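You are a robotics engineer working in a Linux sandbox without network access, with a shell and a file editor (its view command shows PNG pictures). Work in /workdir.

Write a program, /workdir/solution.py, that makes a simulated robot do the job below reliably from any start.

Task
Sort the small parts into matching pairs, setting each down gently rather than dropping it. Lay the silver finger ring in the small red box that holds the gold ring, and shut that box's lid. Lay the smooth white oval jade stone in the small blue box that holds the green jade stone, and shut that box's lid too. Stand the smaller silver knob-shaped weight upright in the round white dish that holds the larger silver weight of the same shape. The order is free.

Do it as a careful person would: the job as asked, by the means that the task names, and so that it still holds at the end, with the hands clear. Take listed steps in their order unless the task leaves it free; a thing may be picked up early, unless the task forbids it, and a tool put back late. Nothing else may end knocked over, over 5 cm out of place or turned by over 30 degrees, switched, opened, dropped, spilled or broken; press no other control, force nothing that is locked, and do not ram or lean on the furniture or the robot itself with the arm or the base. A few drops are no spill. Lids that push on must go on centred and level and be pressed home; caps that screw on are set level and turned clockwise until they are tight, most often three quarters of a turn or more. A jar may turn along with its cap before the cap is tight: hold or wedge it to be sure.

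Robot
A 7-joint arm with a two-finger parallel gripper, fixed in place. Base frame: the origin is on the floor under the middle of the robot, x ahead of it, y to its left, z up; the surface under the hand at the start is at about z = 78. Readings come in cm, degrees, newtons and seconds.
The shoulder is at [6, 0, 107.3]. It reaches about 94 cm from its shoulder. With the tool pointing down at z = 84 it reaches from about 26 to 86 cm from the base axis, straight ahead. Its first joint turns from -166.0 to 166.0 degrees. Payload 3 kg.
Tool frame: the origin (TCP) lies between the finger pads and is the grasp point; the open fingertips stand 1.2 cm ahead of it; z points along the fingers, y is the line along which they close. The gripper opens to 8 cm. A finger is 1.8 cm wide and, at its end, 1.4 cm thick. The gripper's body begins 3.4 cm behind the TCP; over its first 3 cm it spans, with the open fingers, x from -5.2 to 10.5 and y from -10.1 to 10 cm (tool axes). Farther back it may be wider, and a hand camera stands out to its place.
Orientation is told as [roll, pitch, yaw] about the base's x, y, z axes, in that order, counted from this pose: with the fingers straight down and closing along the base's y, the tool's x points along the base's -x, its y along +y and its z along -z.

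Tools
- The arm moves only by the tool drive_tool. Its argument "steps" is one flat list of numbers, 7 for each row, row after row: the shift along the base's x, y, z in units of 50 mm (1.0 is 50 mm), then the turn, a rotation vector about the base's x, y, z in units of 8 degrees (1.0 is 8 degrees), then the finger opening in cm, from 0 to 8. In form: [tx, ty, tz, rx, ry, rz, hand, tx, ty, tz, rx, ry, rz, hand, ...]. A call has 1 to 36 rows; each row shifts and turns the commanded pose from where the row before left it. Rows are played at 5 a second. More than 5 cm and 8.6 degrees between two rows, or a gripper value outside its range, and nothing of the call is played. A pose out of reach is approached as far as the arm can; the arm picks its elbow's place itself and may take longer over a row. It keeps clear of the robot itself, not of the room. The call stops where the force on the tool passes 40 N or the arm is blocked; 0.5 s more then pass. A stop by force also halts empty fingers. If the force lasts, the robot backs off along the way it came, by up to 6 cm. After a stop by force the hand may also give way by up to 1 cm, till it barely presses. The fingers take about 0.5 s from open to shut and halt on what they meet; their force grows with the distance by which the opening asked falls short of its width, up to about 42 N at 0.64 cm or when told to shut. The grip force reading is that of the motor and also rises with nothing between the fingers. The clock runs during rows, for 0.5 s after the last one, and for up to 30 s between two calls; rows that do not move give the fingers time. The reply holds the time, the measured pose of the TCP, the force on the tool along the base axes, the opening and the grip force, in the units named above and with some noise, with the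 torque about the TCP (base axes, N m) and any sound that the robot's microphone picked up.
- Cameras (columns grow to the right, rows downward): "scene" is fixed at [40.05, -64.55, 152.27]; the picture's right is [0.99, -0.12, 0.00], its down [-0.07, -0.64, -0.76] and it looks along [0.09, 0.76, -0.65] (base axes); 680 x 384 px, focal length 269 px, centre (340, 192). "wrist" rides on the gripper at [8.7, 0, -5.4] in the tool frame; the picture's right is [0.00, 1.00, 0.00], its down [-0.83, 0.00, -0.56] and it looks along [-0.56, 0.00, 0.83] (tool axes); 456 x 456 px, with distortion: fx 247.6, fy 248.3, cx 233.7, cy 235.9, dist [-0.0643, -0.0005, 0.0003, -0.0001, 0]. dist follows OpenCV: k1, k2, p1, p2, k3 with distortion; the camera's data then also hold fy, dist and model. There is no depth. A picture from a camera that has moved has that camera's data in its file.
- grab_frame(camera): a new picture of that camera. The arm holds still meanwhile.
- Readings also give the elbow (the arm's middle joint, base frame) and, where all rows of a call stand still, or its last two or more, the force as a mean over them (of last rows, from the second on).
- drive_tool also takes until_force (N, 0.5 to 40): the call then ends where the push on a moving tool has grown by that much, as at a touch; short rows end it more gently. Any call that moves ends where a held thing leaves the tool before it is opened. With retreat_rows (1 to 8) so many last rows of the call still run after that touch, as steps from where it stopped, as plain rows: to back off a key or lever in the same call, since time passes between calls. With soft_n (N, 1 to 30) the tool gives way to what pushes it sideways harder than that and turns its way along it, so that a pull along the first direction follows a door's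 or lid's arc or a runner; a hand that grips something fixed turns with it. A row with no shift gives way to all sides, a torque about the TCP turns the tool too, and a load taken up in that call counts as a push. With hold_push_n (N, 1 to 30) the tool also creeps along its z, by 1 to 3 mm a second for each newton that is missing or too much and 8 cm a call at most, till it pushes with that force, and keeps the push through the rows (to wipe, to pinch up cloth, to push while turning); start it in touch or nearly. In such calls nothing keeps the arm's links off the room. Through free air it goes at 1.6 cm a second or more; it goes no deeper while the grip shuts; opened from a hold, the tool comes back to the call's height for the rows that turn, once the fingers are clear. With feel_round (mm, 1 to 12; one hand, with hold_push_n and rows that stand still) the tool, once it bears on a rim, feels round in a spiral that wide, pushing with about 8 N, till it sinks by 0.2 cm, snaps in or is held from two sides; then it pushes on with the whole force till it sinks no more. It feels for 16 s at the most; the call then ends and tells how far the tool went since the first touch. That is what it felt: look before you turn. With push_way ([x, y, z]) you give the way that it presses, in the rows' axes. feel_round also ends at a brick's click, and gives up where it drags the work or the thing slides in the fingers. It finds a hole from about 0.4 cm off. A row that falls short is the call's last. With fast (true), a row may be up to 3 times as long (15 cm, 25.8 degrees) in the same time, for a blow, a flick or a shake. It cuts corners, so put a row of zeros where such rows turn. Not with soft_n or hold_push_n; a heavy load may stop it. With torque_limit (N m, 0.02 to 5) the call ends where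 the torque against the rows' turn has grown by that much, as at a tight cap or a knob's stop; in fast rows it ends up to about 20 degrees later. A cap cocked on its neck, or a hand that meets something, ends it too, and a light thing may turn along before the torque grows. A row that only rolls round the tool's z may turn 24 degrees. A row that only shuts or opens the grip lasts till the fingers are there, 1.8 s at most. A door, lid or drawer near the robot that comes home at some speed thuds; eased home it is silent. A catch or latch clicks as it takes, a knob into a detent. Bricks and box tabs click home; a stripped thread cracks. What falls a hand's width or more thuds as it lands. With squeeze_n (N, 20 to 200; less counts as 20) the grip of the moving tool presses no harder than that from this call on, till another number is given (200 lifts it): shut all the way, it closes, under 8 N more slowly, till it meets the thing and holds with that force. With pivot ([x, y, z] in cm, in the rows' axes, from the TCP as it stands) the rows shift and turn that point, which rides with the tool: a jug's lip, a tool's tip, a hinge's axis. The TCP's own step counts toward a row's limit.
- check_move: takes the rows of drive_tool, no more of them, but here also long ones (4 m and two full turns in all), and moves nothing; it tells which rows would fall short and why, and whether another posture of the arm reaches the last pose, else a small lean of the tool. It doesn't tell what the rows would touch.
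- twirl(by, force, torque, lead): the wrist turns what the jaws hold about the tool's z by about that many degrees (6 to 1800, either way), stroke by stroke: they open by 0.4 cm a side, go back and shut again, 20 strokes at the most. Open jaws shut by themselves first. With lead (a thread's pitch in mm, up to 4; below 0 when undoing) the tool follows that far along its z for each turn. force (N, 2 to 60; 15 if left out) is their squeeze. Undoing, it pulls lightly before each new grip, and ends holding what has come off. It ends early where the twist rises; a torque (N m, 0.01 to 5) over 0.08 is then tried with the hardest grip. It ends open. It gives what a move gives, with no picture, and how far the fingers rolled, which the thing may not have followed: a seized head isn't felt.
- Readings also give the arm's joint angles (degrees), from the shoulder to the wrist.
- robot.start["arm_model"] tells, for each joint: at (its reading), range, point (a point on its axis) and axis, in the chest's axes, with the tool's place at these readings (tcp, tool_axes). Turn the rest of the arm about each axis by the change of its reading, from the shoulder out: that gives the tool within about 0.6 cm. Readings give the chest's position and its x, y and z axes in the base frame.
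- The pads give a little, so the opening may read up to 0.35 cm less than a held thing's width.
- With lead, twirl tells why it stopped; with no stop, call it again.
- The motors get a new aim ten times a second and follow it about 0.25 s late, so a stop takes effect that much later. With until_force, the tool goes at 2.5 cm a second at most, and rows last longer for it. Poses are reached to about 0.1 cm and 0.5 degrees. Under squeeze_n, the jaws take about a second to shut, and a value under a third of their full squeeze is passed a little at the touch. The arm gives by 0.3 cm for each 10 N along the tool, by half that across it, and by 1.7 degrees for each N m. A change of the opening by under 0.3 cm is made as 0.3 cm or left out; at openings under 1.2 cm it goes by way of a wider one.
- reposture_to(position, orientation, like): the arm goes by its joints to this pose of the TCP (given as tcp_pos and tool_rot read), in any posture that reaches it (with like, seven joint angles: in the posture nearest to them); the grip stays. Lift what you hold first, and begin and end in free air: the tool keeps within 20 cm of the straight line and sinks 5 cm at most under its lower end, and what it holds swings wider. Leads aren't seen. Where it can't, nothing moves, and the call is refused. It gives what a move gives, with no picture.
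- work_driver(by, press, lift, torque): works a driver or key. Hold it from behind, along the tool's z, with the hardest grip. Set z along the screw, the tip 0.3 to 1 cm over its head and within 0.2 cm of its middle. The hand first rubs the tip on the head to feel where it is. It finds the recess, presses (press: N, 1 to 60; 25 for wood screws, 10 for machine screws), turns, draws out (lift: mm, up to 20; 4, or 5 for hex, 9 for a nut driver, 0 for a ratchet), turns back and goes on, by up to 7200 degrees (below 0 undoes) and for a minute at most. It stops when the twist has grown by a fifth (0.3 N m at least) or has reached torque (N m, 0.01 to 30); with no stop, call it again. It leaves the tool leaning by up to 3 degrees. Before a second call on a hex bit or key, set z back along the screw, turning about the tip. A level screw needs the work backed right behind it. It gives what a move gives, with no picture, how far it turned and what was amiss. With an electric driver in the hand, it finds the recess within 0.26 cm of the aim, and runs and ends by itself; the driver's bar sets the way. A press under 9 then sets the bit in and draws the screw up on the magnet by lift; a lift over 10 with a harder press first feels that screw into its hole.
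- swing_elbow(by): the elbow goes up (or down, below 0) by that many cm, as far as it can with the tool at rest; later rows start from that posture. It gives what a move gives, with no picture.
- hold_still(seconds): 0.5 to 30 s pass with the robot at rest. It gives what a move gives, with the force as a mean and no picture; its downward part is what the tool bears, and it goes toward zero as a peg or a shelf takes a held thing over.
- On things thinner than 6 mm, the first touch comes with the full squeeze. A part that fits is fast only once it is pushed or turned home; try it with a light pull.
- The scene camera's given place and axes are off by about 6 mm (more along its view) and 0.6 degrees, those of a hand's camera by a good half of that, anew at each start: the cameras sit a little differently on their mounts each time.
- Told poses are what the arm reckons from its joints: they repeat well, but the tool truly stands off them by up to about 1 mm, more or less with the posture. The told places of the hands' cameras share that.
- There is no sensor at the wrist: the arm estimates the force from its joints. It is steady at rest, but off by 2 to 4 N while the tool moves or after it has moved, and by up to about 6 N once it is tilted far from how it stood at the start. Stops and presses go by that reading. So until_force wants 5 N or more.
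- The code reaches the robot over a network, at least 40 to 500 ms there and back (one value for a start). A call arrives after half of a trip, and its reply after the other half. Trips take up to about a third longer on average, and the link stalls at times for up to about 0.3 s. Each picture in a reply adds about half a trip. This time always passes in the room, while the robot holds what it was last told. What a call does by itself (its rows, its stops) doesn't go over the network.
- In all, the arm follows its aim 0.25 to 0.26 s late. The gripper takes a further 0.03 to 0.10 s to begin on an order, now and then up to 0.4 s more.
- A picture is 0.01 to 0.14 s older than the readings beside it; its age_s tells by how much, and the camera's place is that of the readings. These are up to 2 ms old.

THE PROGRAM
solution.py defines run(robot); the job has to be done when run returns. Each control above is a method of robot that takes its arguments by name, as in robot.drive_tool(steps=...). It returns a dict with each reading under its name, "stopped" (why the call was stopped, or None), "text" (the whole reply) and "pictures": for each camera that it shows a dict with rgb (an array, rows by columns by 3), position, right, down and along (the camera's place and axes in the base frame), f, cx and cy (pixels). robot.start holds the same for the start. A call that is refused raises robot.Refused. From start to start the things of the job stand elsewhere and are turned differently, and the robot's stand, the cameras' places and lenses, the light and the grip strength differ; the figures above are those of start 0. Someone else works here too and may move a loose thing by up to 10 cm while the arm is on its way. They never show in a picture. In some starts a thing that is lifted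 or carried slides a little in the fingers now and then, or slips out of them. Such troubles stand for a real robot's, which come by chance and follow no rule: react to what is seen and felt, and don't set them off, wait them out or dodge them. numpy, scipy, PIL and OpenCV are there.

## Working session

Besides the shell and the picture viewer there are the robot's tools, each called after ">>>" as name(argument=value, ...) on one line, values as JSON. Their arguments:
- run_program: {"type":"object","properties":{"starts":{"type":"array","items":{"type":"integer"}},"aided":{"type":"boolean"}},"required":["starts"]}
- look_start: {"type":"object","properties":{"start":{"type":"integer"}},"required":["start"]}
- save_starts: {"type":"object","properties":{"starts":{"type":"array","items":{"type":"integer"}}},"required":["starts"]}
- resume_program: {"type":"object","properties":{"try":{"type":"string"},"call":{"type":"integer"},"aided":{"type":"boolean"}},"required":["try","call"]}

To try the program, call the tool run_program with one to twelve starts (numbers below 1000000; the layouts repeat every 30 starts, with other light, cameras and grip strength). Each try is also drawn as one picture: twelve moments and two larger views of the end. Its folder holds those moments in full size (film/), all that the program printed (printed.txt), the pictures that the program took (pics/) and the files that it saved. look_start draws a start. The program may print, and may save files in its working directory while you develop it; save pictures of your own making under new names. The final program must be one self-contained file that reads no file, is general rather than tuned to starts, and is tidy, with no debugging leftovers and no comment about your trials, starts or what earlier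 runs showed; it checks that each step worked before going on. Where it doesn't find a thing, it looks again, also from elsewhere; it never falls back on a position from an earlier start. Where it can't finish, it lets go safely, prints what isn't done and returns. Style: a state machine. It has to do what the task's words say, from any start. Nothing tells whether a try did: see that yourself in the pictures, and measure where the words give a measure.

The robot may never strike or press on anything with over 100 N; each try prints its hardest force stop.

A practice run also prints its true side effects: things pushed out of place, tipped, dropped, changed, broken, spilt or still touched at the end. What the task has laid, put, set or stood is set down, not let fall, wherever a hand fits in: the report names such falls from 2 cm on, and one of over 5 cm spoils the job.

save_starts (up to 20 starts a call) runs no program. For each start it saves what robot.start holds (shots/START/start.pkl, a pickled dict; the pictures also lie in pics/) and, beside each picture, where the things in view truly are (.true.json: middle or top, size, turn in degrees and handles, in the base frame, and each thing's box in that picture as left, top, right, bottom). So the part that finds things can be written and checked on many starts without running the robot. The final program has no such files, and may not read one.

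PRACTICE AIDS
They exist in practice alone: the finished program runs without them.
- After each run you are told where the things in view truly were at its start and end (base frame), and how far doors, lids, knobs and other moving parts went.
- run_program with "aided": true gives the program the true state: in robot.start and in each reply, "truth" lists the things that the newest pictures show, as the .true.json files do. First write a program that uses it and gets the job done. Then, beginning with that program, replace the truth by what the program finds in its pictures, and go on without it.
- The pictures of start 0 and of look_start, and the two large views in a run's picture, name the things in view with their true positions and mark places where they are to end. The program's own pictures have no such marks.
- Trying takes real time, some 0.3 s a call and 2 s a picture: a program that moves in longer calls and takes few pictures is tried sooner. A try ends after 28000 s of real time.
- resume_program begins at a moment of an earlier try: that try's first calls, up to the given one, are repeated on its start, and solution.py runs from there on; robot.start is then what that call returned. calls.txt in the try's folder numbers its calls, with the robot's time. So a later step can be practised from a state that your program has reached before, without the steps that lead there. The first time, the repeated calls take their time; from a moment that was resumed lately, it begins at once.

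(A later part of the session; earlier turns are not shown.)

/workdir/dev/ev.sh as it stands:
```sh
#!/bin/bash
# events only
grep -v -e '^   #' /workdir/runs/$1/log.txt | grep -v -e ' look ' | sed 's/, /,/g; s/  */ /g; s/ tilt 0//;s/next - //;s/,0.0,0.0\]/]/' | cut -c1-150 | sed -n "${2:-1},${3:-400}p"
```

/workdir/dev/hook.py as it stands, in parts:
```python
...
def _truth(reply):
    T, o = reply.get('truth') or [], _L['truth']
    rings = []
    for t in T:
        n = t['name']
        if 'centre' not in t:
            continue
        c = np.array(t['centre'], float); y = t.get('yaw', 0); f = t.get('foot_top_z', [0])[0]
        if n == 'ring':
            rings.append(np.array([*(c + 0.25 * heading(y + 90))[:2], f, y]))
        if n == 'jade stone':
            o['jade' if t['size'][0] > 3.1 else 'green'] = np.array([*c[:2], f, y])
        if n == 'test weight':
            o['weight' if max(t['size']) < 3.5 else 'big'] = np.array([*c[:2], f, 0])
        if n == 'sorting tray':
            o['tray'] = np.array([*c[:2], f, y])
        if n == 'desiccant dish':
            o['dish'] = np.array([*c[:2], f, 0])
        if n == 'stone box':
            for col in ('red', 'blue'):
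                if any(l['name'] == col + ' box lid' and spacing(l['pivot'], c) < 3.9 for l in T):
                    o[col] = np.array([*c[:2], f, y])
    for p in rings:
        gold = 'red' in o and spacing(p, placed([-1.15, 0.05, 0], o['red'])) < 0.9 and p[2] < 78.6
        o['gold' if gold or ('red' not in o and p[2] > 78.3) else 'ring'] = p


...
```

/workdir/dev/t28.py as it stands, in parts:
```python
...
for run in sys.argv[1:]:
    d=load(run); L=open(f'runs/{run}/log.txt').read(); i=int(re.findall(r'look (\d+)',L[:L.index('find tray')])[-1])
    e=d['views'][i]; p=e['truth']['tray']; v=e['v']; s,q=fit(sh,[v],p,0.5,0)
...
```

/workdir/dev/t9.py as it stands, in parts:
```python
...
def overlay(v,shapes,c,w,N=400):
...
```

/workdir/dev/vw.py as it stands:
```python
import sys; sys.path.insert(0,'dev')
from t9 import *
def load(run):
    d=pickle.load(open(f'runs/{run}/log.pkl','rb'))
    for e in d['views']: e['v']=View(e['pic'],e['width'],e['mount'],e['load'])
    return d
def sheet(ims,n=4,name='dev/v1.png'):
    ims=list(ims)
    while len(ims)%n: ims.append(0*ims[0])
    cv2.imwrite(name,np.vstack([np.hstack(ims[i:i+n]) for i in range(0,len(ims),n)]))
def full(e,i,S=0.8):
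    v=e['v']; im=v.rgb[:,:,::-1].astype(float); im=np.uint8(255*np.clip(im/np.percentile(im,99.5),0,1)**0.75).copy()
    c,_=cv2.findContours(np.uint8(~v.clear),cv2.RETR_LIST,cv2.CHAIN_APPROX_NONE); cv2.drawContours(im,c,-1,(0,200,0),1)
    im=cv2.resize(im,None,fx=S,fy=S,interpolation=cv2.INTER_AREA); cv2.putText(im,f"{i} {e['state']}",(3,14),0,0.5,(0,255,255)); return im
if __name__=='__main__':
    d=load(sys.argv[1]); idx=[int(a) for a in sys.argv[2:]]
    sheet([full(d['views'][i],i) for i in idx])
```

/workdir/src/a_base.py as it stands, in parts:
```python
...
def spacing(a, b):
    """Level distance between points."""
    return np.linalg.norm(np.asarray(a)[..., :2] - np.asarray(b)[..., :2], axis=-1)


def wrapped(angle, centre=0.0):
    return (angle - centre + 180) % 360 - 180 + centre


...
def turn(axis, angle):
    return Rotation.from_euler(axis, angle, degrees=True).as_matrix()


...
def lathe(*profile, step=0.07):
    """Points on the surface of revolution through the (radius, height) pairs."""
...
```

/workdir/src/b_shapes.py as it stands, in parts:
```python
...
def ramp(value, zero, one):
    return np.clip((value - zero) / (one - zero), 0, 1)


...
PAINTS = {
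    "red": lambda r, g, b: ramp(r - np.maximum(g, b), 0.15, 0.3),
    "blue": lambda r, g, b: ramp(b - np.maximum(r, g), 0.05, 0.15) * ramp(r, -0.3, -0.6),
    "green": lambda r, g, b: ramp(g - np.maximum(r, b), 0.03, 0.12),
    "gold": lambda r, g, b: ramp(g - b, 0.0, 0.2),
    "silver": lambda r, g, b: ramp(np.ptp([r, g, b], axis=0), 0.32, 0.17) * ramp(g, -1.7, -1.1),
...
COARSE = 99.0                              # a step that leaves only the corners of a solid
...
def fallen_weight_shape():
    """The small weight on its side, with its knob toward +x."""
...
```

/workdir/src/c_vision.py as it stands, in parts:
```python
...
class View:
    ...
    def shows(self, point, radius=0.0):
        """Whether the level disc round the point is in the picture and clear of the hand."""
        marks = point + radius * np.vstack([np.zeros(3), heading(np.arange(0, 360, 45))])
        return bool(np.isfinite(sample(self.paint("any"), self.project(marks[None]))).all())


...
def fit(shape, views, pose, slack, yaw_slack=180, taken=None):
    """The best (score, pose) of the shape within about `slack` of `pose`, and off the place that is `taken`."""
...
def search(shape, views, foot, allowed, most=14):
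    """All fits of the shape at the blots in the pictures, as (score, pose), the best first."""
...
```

```bash
cd /workdir && for s in 61 62; do echo "--- $s"; dev/ev.sh 026_start$s | awk '/== choose/{f=1} f' | grep -v -e 'still' -e 'find tray' -e 'box OK' -e 'dish OK' -e 'green jade OK' -e 'gold ring OK' -e '== choose' -e '== recover' | awk '!s[$0]++' | cut -c1-125; done
```

```text
--- 61
== pick silver ring cpu 101
 plan 11.25 [37.08,44.09,79.42,60.0,-10.0] 4.0
 find silver ring OK 0.55 [37.01,43.92,78.0,150.94] err [0.04,-0.06,0.0,0.94]
 plan 10.4 [36.95,43.86,79.35,44.94,5.0] 4.0
 plan 11.34 [37.1,44.08,79.42,60.94,-10.0] 4.0
 find silver ring NO 0.03 [36.81,44.1,78.0,145.31] err [-6.65,-2.89,0.0,-1.69]
 find silver ring OK 0.46 [43.49,46.88,78.2,147.19] next 0.06 err [0.03,-0.11,0.2,0.19]
 find silver ring OK 0.71 [43.56,46.94,78.0,148.12] err [0.1,-0.05,0.0,1.12]
 plan 11.36 [43.52,46.87,79.35,58.12,5.0] 4.0
 find silver ring OK 0.67 [43.62,46.99,78.0,148.12] err [0.15,-0.0,0.0,1.12]
 plan 11.36 [43.57,46.92,79.35,58.12,5.0] 4.0
== place silver ring cpu 126
 plan 10.61 [1.13,53.98,80.69,310.31,5.0] 0.0
 DROPPED at [3.69,61.67,93.0,146.62,5.16]
!! SETBACK place test drop
 find silver ring OK 0.44 [3.72,61.61,78.2,-122.81] next 0.05 err [0.01,-0.05,0.2,1.19]
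 find silver ring OK 0.67 [3.7,61.65,78.0,-123.75] err [-0.0,-0.01,0.0,0.25]
== pick white jade cpu 164
 plan 12.44 [20.67,76.04,79.87,123.12,15.0] 2.7
 find white jade OK 1.03 [20.56,76.26,78.4,-30.94] err [0.16,-0.04,0.0,1.06]
 plan 10.34 [20.76,75.97,79.82,124.06,10.0] 2.7
== place white jade cpu 179
 plan 7.12 [37.03,52.4,80.92,89.06,10.0] 0.0
 DROPPED at [24.05,71.25,93.07,117.03,10.12]
 find white jade OK 0.75 [23.82,71.72,78.2,-58.12] next 0.19 err [0.02,-0.08,-0.2,-0.12]
 find white jade OK 1.06 [23.84,71.69,78.4,-58.12] err [0.04,-0.11,0.0,-0.12]
== pick white jade cpu 218
 plan 8.12 [23.88,71.6,79.82,116.88,10.0] 3.7
 find white jade OK 1.08 [23.85,71.7,78.4,-58.12] err [0.05,-0.1,0.0,-0.12]
 plan 8.11 [23.9,71.61,79.82,116.88,10.0] 3.7
== place white jade cpu 237
 plan 7.57 [37.18,52.66,80.82,89.06,10.0] 0.0
 inhand [-0.06,-0.01,-0.05]
 plan 7.65 [37.23,52.6,80.85,90.0,10.0] 0.0
 inhand [-0.11,-0.05,0.01]
== verify white jade cpu 240
 find white jade OK 1.11 [37.23,52.89,78.4,63.75] err [-0.07,0.09,0.2,2.75]
== shut white jade cpu 258
 plan 0.0 [37.02,62.49,87.9,90.0,0.0] 0.0
 plan 0.0 [37.02,62.46,87.9,90.0,0.0] 0.0
== pick small weight cpu 278
 plan 1.11 [27.91,42.4,80.5,90.0,5.0] 3.6
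 find small weight OK 0.4 [27.89,42.44,78.0,0.0] err [-0.01,-0.06]
 plan 1.11 [27.89,42.39,80.5,90.0,5.0] 3.6
== place small weight cpu 309
 plan 1.44 [56.03,52.64,81.03,127.5,5.0] 0.0
 DROPPED at [45.2,52.98,92.99,90.13,4.98]
 lying [43.0,54.6,78.9] -127.0 90
 find small weight NO 0.21 tilt 90 [45.04,68.46,78.2,-166.88] next 0.17 err [2.04,13.86,0.4,-166.88]
 find small weight NO 0.09 tilt 90 [43.79,54.86,78.2,-111.56] next 0.06 err [0.79,0.26,0.4,-111.56]
 find small weight NO 0.11 tilt 90 [43.79,54.52,78.2,148.12] next 0.08 err [0.79,-0.08,0.4,148.12]
== verify small weight cpu 315
 find small weight NO 0.05 tilt 90 [52.94,56.08,78.4,104.06] next 0.03 err [9.94,1.48,0.6,104.06]
 find small weight NO 0.13 tilt 90 [53.17,56.13,78.4,-100.31] next 0.05 err [10.17,1.53,0.6,-100.31]
 find small weight NO 0.11 tilt 90 [52.62,56.29,78.4,-68.44] next 0.03 err [9.62,1.69,0.6,-68.44]
 find small weight NO 0.07 tilt 90 [58.16,69.47,78.2,3.75] next 0.05 err [15.16,14.87,0.4,3.75]
 find small weight NO 0.2 tilt 90 [52.25,40.38,78.2,4.69] next 0.13 err [9.25,-14.22,0.4,4.69]
 find small weight NO 0.16 tilt 90 [44.19,54.94,78.2,146.25] next 0.09 err [1.19,0.34,0.4,146.25]
!! SETBACK verify the small weight is not in the white dish
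== pick silver ring cpu 321
 plan 10.14 [3.57,61.76,79.42,138.25,-10.0] 4.0
 find silver ring OK 0.62 [3.73,61.66,78.0,-122.81] err [0.03,-0.0,0.0,1.19]
 plan 10.15 [3.6,61.77,79.42,139.19,-10.0] 4.0
== place silver ring cpu 327
 plan 8.92 [1.16,53.92,80.79,310.31,5.0] 0.0
 inhand [-0.02,0.03,0.02] tilt 15
 plan 8.7 [0.98,53.98,80.73,317.81,5.0] 0.0
 inhand [0.03,0.01,0.09] tilt 15
== verify silver ring cpu 329
 find silver ring OK 0.24 [1.06,53.81,78.4,-303.75] err [0.07,-0.12,0.2,-1.75]
== shut silver ring cpu 330
 plan 1.59 [7.93,45.87,88.04,280.31,10.0] 0.0
 plan 1.58 [7.93,45.84,88.04,280.31,10.0] 0.0
== seek small weight cpu 331
 find large weight OK 0.35 [53.52,54.02,78.4,0.0] err [0.02,0.02]
 find small weight OK 0.3 tilt 90 [51.69,75.95,78.2,-92.81] next 0.19 err [8.69,21.35,0.4,-92.81]
 find small weight OK 0.47 tilt 90 [51.63,76.2,78.0,-92.81] err [8.63,21.6,0.2,-92.81]
== pick small weight cpu 341
 plan inf None 0.0
!! SETBACK pick there is no room for the hand at the small weight
== pick small weight cpu 342
== finish small weight cpu 342
--- 62
== pick white jade cpu 85
 plan 12.76 [25.49,71.21,79.87,124.06,-15.0] 2.7
 find white jade OK 1.02 [25.43,71.34,78.4,-29.06] err [0.03,0.04,0.0,2.94]
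 plan 12.77 [25.54,71.2,79.87,125.94,-15.0] 2.7
== place white jade cpu 93
 plan 9.32 [42.12,47.29,80.58,96.56,5.0] 0.0
 DROPPED at [29.88,64.82,93.03,118.04,-9.72]
!! SETBACK place test drop
 find white jade OK 0.78 [29.48,65.14,78.2,-50.62] next 0.23 err [-0.02,0.04,-0.2,0.38]
 find white jade OK 1.13 [29.51,65.11,78.4,-50.62] err [0.01,0.01,0.0,0.38]
== pick silver ring cpu 123
 plan 14.16 [12.37,36.6,79.35,168.75,5.0] 4.0
 find silver ring OK 0.5 [12.28,36.61,78.0,-104.06] err [-0.06,0.07,0.0,-1.06]
 plan 12.57 [12.28,36.61,79.28,165.94,0.0] 4.0
== place silver ring cpu 130
 plan 16.61 [29.3,56.76,80.62,218.44,5.0] 0.0
 DROPPED at [17.16,42.33,92.98,180.72,1.36]
 find silver ring OK 0.67 [18.27,42.48,78.2,81.56] next 0.03 err [-0.58,0.01,0.4,178.56]
 find silver ring OK 1.0 [18.25,42.46,78.0,83.44] err [-0.6,-0.01,0.2,-179.56]
== pick small weight cpu 157
 plan 4.4 [27.0,42.69,80.5,70.0,5.0] 3.6
 find small weight OK 0.41 [27.0,43.09,78.0,0.0] err [0.0,0.09]
 plan 5.46 [26.91,42.83,80.67,70.0,20.0] 3.6
== place small weight cpu 180
 plan 3.95 [61.2,49.17,81.25,7.5,20.0] 0.0
 DROPPED at [32.0,48.95,93.03,42.08,20.08]
 lying [37.3,39.0,78.9] 45.0 90
 find small weight NO 0.15 tilt 90 [37.47,38.35,78.2,131.25] next 0.12 err [0.17,-0.65,0.4,131.25]
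 find small weight NO 0.13 [21.0,43.34,78.2,0.0] next 0.15 err [-16.3,4.34,0.4,0.0]
 find small weight NO 0.18 tilt 90 [38.02,39.48,78.2,-81.56] next 0.15 err [0.72,0.48,0.4,-81.56]
== verify small weight cpu 190
 find small weight OK 0.35 [58.16,48.63,78.4,0.0] next 0.24 err [20.86,9.63,0.6,0.0]
== pick white jade cpu 201
 plan 13.17 [29.51,65.18,79.75,269.38,5.0] 3.6
 find white jade OK 1.21 [29.51,65.15,78.4,-52.5] err [0.01,0.05,0.0,-1.5]
 plan 12.66 [29.51,65.22,79.75,272.5,5.0] 3.5
== place white jade cpu 212
 plan 9.43 [42.12,47.52,80.67,96.56,5.0] 0.0
 inhand [0.21,0.03,-0.05] tilt 1
 plan 9.1 [42.6,47.51,80.7,93.75,5.0] 0.0
 inhand [0.14,-0.02,0.01] tilt 1
== verify white jade cpu 214
 find white jade OK 1.32 [43.04,47.71,78.4,51.56] err [-0.06,0.01,0.0,0.56]
== shut white jade cpu 220
 plan 0.05 [41.65,57.79,87.9,79.69,0.0] 0.0
 plan 0.02 [41.65,57.79,87.9,79.69,0.0] 0.0
== pick silver ring cpu 225
 plan 9.18 [18.07,42.46,79.42,1.44,10.0] 4.0
 find silver ring OK 0.56 [18.41,42.51,78.0,80.62] err [-0.44,0.04,0.2,177.62]
 plan 9.27 [18.33,42.49,79.35,14.62,5.0] 4.0
 plan 9.19 [18.33,42.49,79.35,14.62,5.0] 4.0
 find silver ring NO 0.02 [16.97,41.23,78.0,101.25] err [-11.68,-2.54,0.2,-161.75]
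 find silver ring OK 0.28 [28.08,43.75,78.2,80.62] next 0.03 err [-0.57,-0.02,0.4,177.62]
 find silver ring OK 0.41 [28.22,43.77,78.0,80.62] err [-0.43,0.0,0.2,177.62]
 plan 20.0 [28.3,43.59,79.58,-17.38,-40.0] 4.0
 find silver ring OK 0.8 [28.09,43.78,78.0,83.44] err [-0.55,0.01,0.2,-179.56]
 plan 19.96 [28.22,43.72,79.58,-22.56,-40.0] 4.0
== place silver ring cpu 243
 plan 8.49 [29.14,56.13,80.9,75.94,-40.0] 0.0
 inhand [-0.16,0.07,-0.06] tilt 174
 plan 8.2 [29.14,56.27,80.9,75.94,-40.0] 0.0
 inhand [-0.11,0.14,-0.04] tilt 174
== verify silver ring cpu 249
 find silver ring OK 0.66 [28.47,56.34,78.4,168.75] err [-0.14,-0.31,0.3,170.75]
== shut silver ring cpu 249
 plan 0.5 [25.87,47.8,87.9,234.38,0.0] 0.0
 plan 0.02 [25.9,47.78,87.9,234.38,0.0] 0.0
== finish silver ring cpu 251
```

```bash
cd /workdir && for s in 65 66; do echo "--- $s"; dev/ev.sh 026_start$s | awk '/== choose/{f=1} f' | grep -v -e 'still' -e 'find tray' -e 'box OK' -e 'dish OK' -e 'green jade OK' -e 'gold ring OK' -e '== choose' -e '== recover' -e '== shut' -e 'cpu 3' | awk '!s[$0]++' | cut -c1-125; done; grep 'large weight' runs/026_start62/log.txt; dev/ev.sh 026_start66 | grep 'small weight [ON]'; for s in 61 62 65; do grep -B1 lying runs/026_start$s/log.txt | grep -o 'look [0-9]*' | tr '\n' ' '; echo; done
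```

```text
--- 65
== pick silver ring cpu 86
 plan 8.34 [10.5,41.86,79.35,48.75,5.0] 4.0
 find silver ring OK 0.58 [10.54,41.97,78.0,137.81] err [0.0,0.06,0.0,-0.19]
 plan 8.5 [10.54,41.97,79.28,63.81,0.0] 4.0
== place silver ring cpu 94
 plan 8.77 [17.02,58.6,80.61,245.62,5.0] 0.0
 DROPPED at [16.28,56.74,92.99,63.9,0.0]
!! SETBACK place test drop
 find silver ring NO 0.04 [22.99,69.22,78.2,72.19] next 0.04 err [6.34,10.48,-0.2,153.19]
 find silver ring NO 0.11 [23.51,69.13,78.2,99.38] next 0.03 err [6.87,10.39,-0.2,-179.62]
 find silver ring NO 0.03 [20.35,42.65,78.2,135.94] next 0.02 err [3.71,-16.09,-0.2,-143.06]
== verify silver ring cpu 100
 find silver ring OK 0.43 [16.52,58.81,78.4,280.31] err [-0.12,0.07,0.0,1.31]
 plan 0.14 [12.71,48.72,87.9,231.56,0.0] 0.0
 plan 0.02 [12.68,48.67,87.9,231.56,0.0] 0.0
== pick white jade cpu 141
 plan 15.02 [25.4,76.06,79.75,130.0,5.0] 2.6
 find white jade OK 1.06 [25.37,76.34,78.4,-30.94] err [-0.03,0.04,0.0,1.06]
 plan 11.62 [25.55,76.07,79.75,124.06,5.0] 2.7
== place white jade cpu 157
 plan 6.9 [42.0,52.46,80.86,90.0,5.0] 0.0
 DROPPED at [27.72,72.85,92.99,119.37,5.0]
 find white jade OK 0.77 [27.23,73.08,78.2,-57.19] next 0.17 err [-0.17,-0.02,-0.2,1.81]
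 find white jade OK 1.1 [27.27,73.04,78.4,-57.19] err [-0.13,-0.06,0.0,1.81]
== pick white jade cpu 183
 plan 7.71 [27.22,73.13,79.82,122.81,-10.0] 3.7
 find white jade OK 1.05 [27.33,73.01,78.4,-58.12] err [-0.07,-0.09,0.0,0.88]
 plan 7.64 [27.27,73.1,79.82,121.88,-10.0] 3.7
== place white jade cpu 202
 plan 7.07 [42.29,52.45,80.65,90.0,5.0] 0.0
 inhand [0.05,-0.01,0.01] tilt 15
 plan 7.08 [42.23,52.45,80.66,90.0,5.0] 0.0
 inhand [-0.03,-0.05,0.08] tilt 15
== verify white jade cpu 205
 find white jade OK 1.3 [42.52,52.81,78.4,64.69] err [-0.18,0.11,0.1,-0.31]
 plan 0.0 [41.93,62.6,87.9,90.0,0.0] 0.0
 plan 0.0 [41.9,62.63,87.9,90.0,0.0] 0.0
== pick small weight cpu 226
 plan 5.33 [68.1,55.44,80.57,220.0,-10.0] 3.6
 find small weight OK 0.34 [68.17,55.58,78.0,0.0] err [-0.03,0.08]
 plan 4.88 [68.08,55.51,80.57,220.0,-10.0] 3.6
== place small weight cpu 242
 plan 1.64 [61.17,54.2,81.11,195.0,-10.0] 0.0
 DROPPED at [64.62,54.86,93.03,207.6,-9.85]
 lying [73.7,58.0,78.9] -19.0 90
 find small weight NO 0.05 [61.38,48.88,78.2,0.0] next 0.05 err [-12.32,-9.12,0.6,0.0]
 find small weight OK 0.29 tilt 90 [73.51,57.73,78.2,70.31] next 0.18 err [-0.19,-0.27,0.6,70.31]
 find small weight OK 0.47 tilt 90 [73.58,57.95,78.0,70.31] err [-0.12,-0.05,0.4,70.31]
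== pick small weight cpu 248
 plan inf None 0.0
!! SETBACK pick there is no room for the hand at the small weight
== pick small weight cpu 249
== finish small weight cpu 250
--- 66
== pick silver ring cpu 79
 plan 8.02 [23.41,43.49,79.52,105.88,20.0] 4.0
 find silver ring OK 0.67 [23.31,43.49,78.0,30.94] err [0.04,0.08,0.0,-2.06]
 plan 7.57 [23.29,43.54,79.52,104.94,20.0] 4.0
== place silver ring cpu 91
 plan 4.0 [21.39,50.84,80.04,19.69,20.0] 0.0
 DROPPED at [21.43,50.86,92.99,52.6,20.12]
!! SETBACK place test drop
 find silver ring NO 0.04 [24.9,63.74,78.2,159.38] next 0.04 err [4.35,12.49,0.0,-33.62]
 find silver ring NO 0.04 [19.76,63.57,78.2,-153.75] next 0.04 err [-0.8,12.32,0.0,13.25]
 find silver ring NO 0.02 [25.26,45.05,78.2,122.81] next 0.02 err [4.7,-6.2,0.0,-70.19]
== verify silver ring cpu 99
 find silver ring OK 0.3 [20.22,51.5,78.4,28.12] err [-0.34,0.25,0.2,-164.88]
 plan 0.68 [30.52,54.04,87.9,35.62,0.0] 0.0
 plan 0.02 [30.53,54.15,87.9,36.56,0.0] 0.0
== pick white jade cpu 118
 plan 11.99 [30.57,71.25,79.87,126.88,-15.0] 2.7
 find white jade OK 0.93 [30.48,71.3,78.4,-32.81] err [0.08,-0.0,0.0,-0.81]
 plan 10.68 [30.59,71.15,79.87,127.19,-15.0] 2.6
== place white jade cpu 124
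 plan 7.56 [47.27,47.19,80.62,90.0,5.0] 0.0
 DROPPED at [35.0,64.7,93.02,117.15,-9.78]
 find white jade OK 0.68 [33.91,65.16,78.2,-45.0] next 0.26 err [0.01,0.06,-0.2,1.0]
 find white jade OK 1.0 [33.94,65.11,78.4,-44.06] err [0.04,0.01,0.0,1.94]
== pick white jade cpu 142
 plan 11.64 [33.92,65.25,79.82,100.94,10.0] 3.5
 find white jade OK 0.95 [33.95,65.02,78.4,-45.94] err [0.05,-0.08,0.0,0.06]
 plan 11.53 [33.93,65.17,79.82,99.06,10.0] 3.5
== place white jade cpu 161
 plan 7.48 [47.11,47.92,80.78,90.0,10.0] 0.0
 inhand [-0.13,-0.0,-0.01]
 plan 7.29 [47.23,47.64,80.75,90.0,10.0] 0.0
 inhand [-0.2,0.04,0.04]
== verify white jade cpu 166
 find white jade OK 1.11 [47.4,48.23,78.4,64.69] err [-0.2,0.13,0.1,-0.31]
 plan 0.0 [46.97,57.56,87.9,90.0,0.0] 0.0
 plan 0.0 [47.06,57.56,87.9,90.0,0.0] 0.0
== pick small weight cpu 175
 plan 19.48 [61.39,70.91,81.86,230.0,-45.0] 3.6
 find small weight OK 0.31 [61.49,72.04,78.0,0.0] err [0.59,11.24]
 plan inf None 0.0
!! SETBACK pick there is no room for the hand at the small weight
== pick small weight cpu 180
== pick small weight cpu 182
== pick small weight cpu 184
== pick small weight cpu 187
== pick small weight cpu 189
== pick small weight cpu 191
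== pick small weight cpu 193
== finish small weight cpu 195
  find large weight NO 0.19 tilt 0 [58.42, 49.02, 78.4, 0.0] next - err [-0.08, 0.02, 0.0, 0.0]
 find small weight OK 0.37 [61.57,70.97,78.2,0.0] next 0.23 err [0.67,10.17,0.2,0.0]
 find small weight OK 0.56 [61.53,71.07,78.0,0.0] err [0.63,10.27]
 find small weight OK 0.31 [61.49,72.04,78.0,0.0] err [0.59,11.24]
look 41 look 42 look 43 look 44 look 45 look 46 look 47 look 48 look 49 look 50 look 51 look 54 look 55 look 56 look 57 look 58 look 59 look 60 look 61 look 62 look 63 look 64 look 65 
look 27 look 28 look 29 look 30 look 31 look 32 look 35 look 36 look 37 look 38 look 39 look 40 look 41 look 42 look 43 look 44 look 47 look 48 look 49 look 50 
look 42 look 43 
```

```bash
cd /workdir && cat > dev/t35.py <<'E'
import sys; sys.path.insert(0,'dev')
from vw import *
sh=fallen_weight_shape(); ims=[]
def lying(e):
    for t in e['raw'] or []:
        if t['name']=='test weight' and t.get('tilt',0)>45 and t['centre'][2]<80: return t
for run,idx in (('026_start61',(41,42,43,46)),('026_start62',(27,28,29,31)),('026_start65',(42,43))):
    d=load(run)
    for i in idx:
        e=d['views'][i]; t=lying(e)
        if t is None: continue
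        c=np.array(t['centre']); s,p=max((fit(sh,[e['v']],np.array([*c[:2],78,t['yaw']+o]),0.3,0) for o in (90,-90)),key=lambda f:f[0])
        im=overlay(e['v'],[],c,3.2,300); 
        cv2.putText(im,f"{run[-2:]} {i} {s:.2f} {(p[:2]-c[:2]).round(1)} {p[3]-t['yaw']:.0f}",(3,14),0,0.45,(0,255,255)); ims.append(im)
d=load('026_start66')
import re
L=open('runs/026_start66/log.txt').read(); i=int(re.findall(r'look (\d+)',L[:L.index('find small weight OK')])[-1])
ims.append(overlay(d['views'][i]['v'],[],np.array([61.55,71,80.5]),4,300)); ims.append(overlay(d['views'][i]['v'],[],np.array([60.9,60.8,80]),4,300))
sheet(ims,4)
E
python dev/t35.py
```

```text
(no output)
```

View /workdir/dev/v1.png

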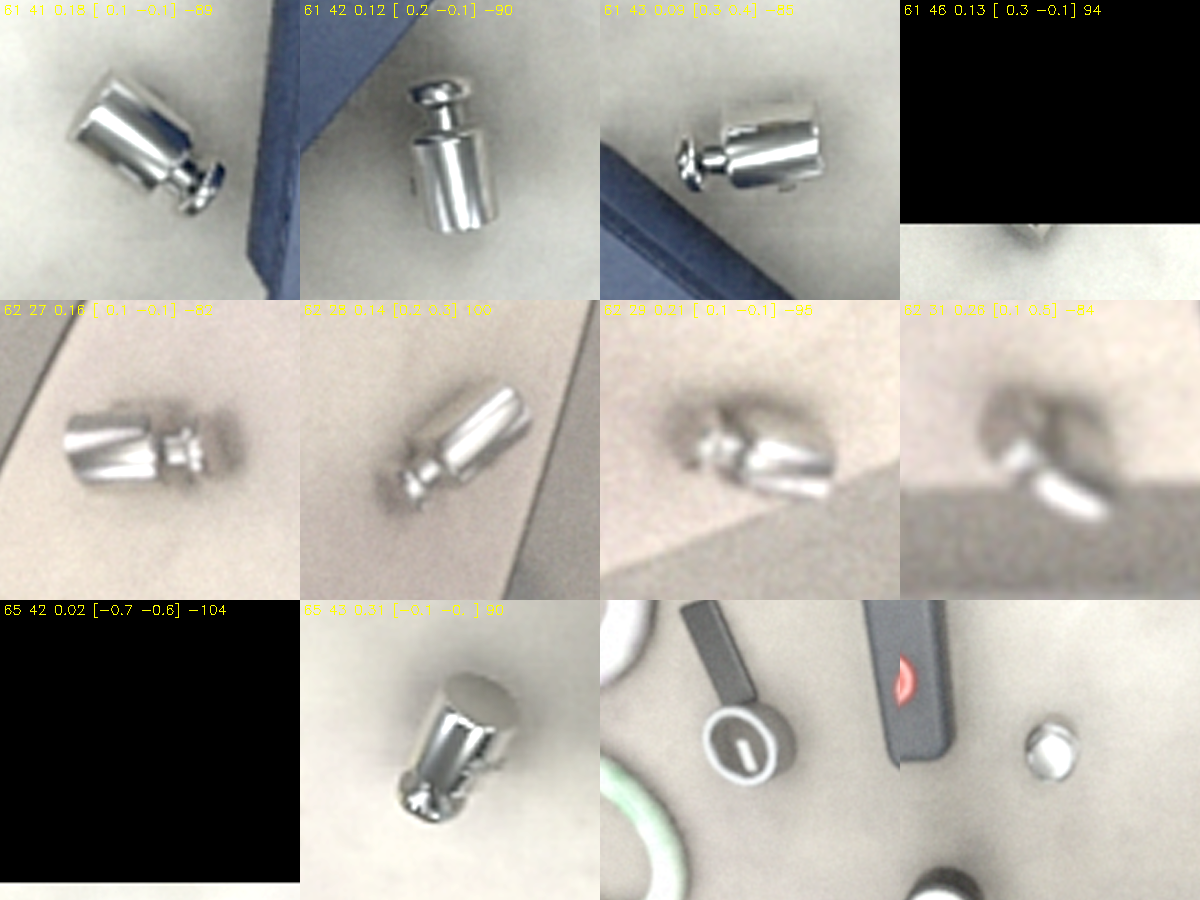

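```bash
cd /workdir && cat > dev/t36.py <<'E'
import sys; sys.path.insert(0,'dev')
from vw import *
def laid(*profile, step=COARSE):
    return lathe(*profile, step=step) @ turn("y", 90).T + [-1.5, 0, 0.89]
PAINTS['shiny']=lambda r,g,b: ramp(morphological_gradient(g, 9), 0.25, 0.6)*ramp(np.ptp([r,g,b],axis=0),0.9,0.4)*ramp(cv2.dilate(g,np.ones((9,9))),-0.6,-0.2)
knob,body,neck=[(0.45,3.18),(0.7,3.0),(0.7,2.85),(0.45,2.7)],[(0.87,2.1),(0.87,0)],[(0.33,2.1),(0.33,2.7)]
rod=lambda r:[(r,0.2),(r,1.9)]
def mk(solids,ground='bench'): return replace(fallen_weight_shape(),solids=solids,ground=ground)
V={'old':fallen_weight_shape(),
 'a':mk([(laid(*body),'shiny',0.6),(laid(*knob),'shiny',0.6)]),
 'b':mk([(laid(*rod(0.2)),'shiny',1),(laid(*rod(0.5)),'shiny',1),(laid(*body),'shiny',0.6),(laid(*knob),'shiny',0.6)]),
 'c':mk([(laid(*rod(0.2)),'shiny',1),(laid(*rod(0.5)),'shiny',1),(laid(*body),'shiny',0.6),(laid(*knob),'shiny',0.6),(laid(*neck),'shiny',0.6)]),
 'd':mk([(laid(*rod(0.35)),'shiny',1),(laid(*body),'shiny',0.6),(laid(*knob),'shiny',0.6),(laid(*neck),'shiny',0.6)]),
}
def lying(e):
    for t in e['raw'] or []:
        if t['name']=='test weight' and t.get('tilt',0)>45 and t['centre'][2]<80: return t
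for run in sys.argv[1:]:
    d=load(run); n=0
    for i,e in enumerate(d['views']):
        t=lying(e)
        if t is None or e['load'] is not None: continue
        c=np.array(t['centre']); v=e['v']
        if not v.shows(c,1.5) or spacing(v.origin,c)>16 or n>4: continue
        n+=1; out=[]
        for k,sh in V.items():
            F=search(sh,[v],78.0,lambda s:spacing(s,c)<16)
            tr=[f for f in F if spacing(f[1],c)<0.7]; fa=[f for f in F if spacing(f[1],c)>2.5]
            s,p=fit(sh,[v],np.array([*c[:2],78,0]),0.8)
            out.append(f"{k} {s:.2f}{'*' if not tr else ' '}{spacing(p,c):.1f}{wrapped(p[3]-t['yaw']):5.0f} /{fa[0][0] if fa else 0:.2f}")
        print(run[-2:],i,round(spacing(v.origin,c)),' | '.join(out),flush=True)
E
python dev/t36.py 026_start61 026_start62 026_start65
```

```text
61 41 5 old 0.18 0.2  -89 /0.21 | a 0.18 0.0  -90 /0.27 | b 0.21 0.2  -92 /0.17 | c 0.21 0.3  -85 /0.20 | d 0.19 0.2  -91 /0.17
61 42 4 old 0.09*0.9   14 /0.33 | a 0.08 0.9   30 /0.31 | b 0.19 0.2  -89 /0.22 | c 0.19 0.2  -89 /0.22 | d 0.15 0.3  -89 /0.26
61 43 8 old 0.10*0.7  -81 /0.18 | a 0.13*0.8  -89 /0.18 | b 0.17 0.2  -87 /0.16 | c 0.15 0.1  -90 /0.16 | d 0.17 0.5  -90 /0.17
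61 44 14 old 0.11 0.7  -81 /0.19 | a 0.15 0.7  -97 /0.23 | b 0.15 0.2  -91 /0.12 | c 0.15 0.2  -91 /0.11 | d 0.13 0.2  -83 /0.14
61 45 14 old 0.10*1.0  -97 /0.19 | a 0.11*0.7  -97 /0.31 | b 0.15*0.5  -88 /0.11 | c 0.15*0.5  -88 /0.09 | d 0.14*0.5  -90 /0.15
62 27 11 old 0.15 0.7   86 /0.07 | a 0.26 0.7   87 /0.08 | b 0.37 0.6   91 /0.05 | c 0.37 0.6   91 /0.05 | d 0.34 0.7   89 /0.05
62 28 10 old 0.14 0.4  100 /0.09 | a 0.20 0.5  100 /0.07 | b 0.24 0.4   93 /0.05 | c 0.25 0.4   93 /0.05 | d 0.27 0.3   94 /0.05
65 43 16 old 0.31*0.1   89 /0.17 | a 0.34*0.1   90 /0.15 | b 0.22 0.6   92 /0.10 | c 0.22 0.6   92 /0.10 | d 0.25*0.1   87 /0.12
```

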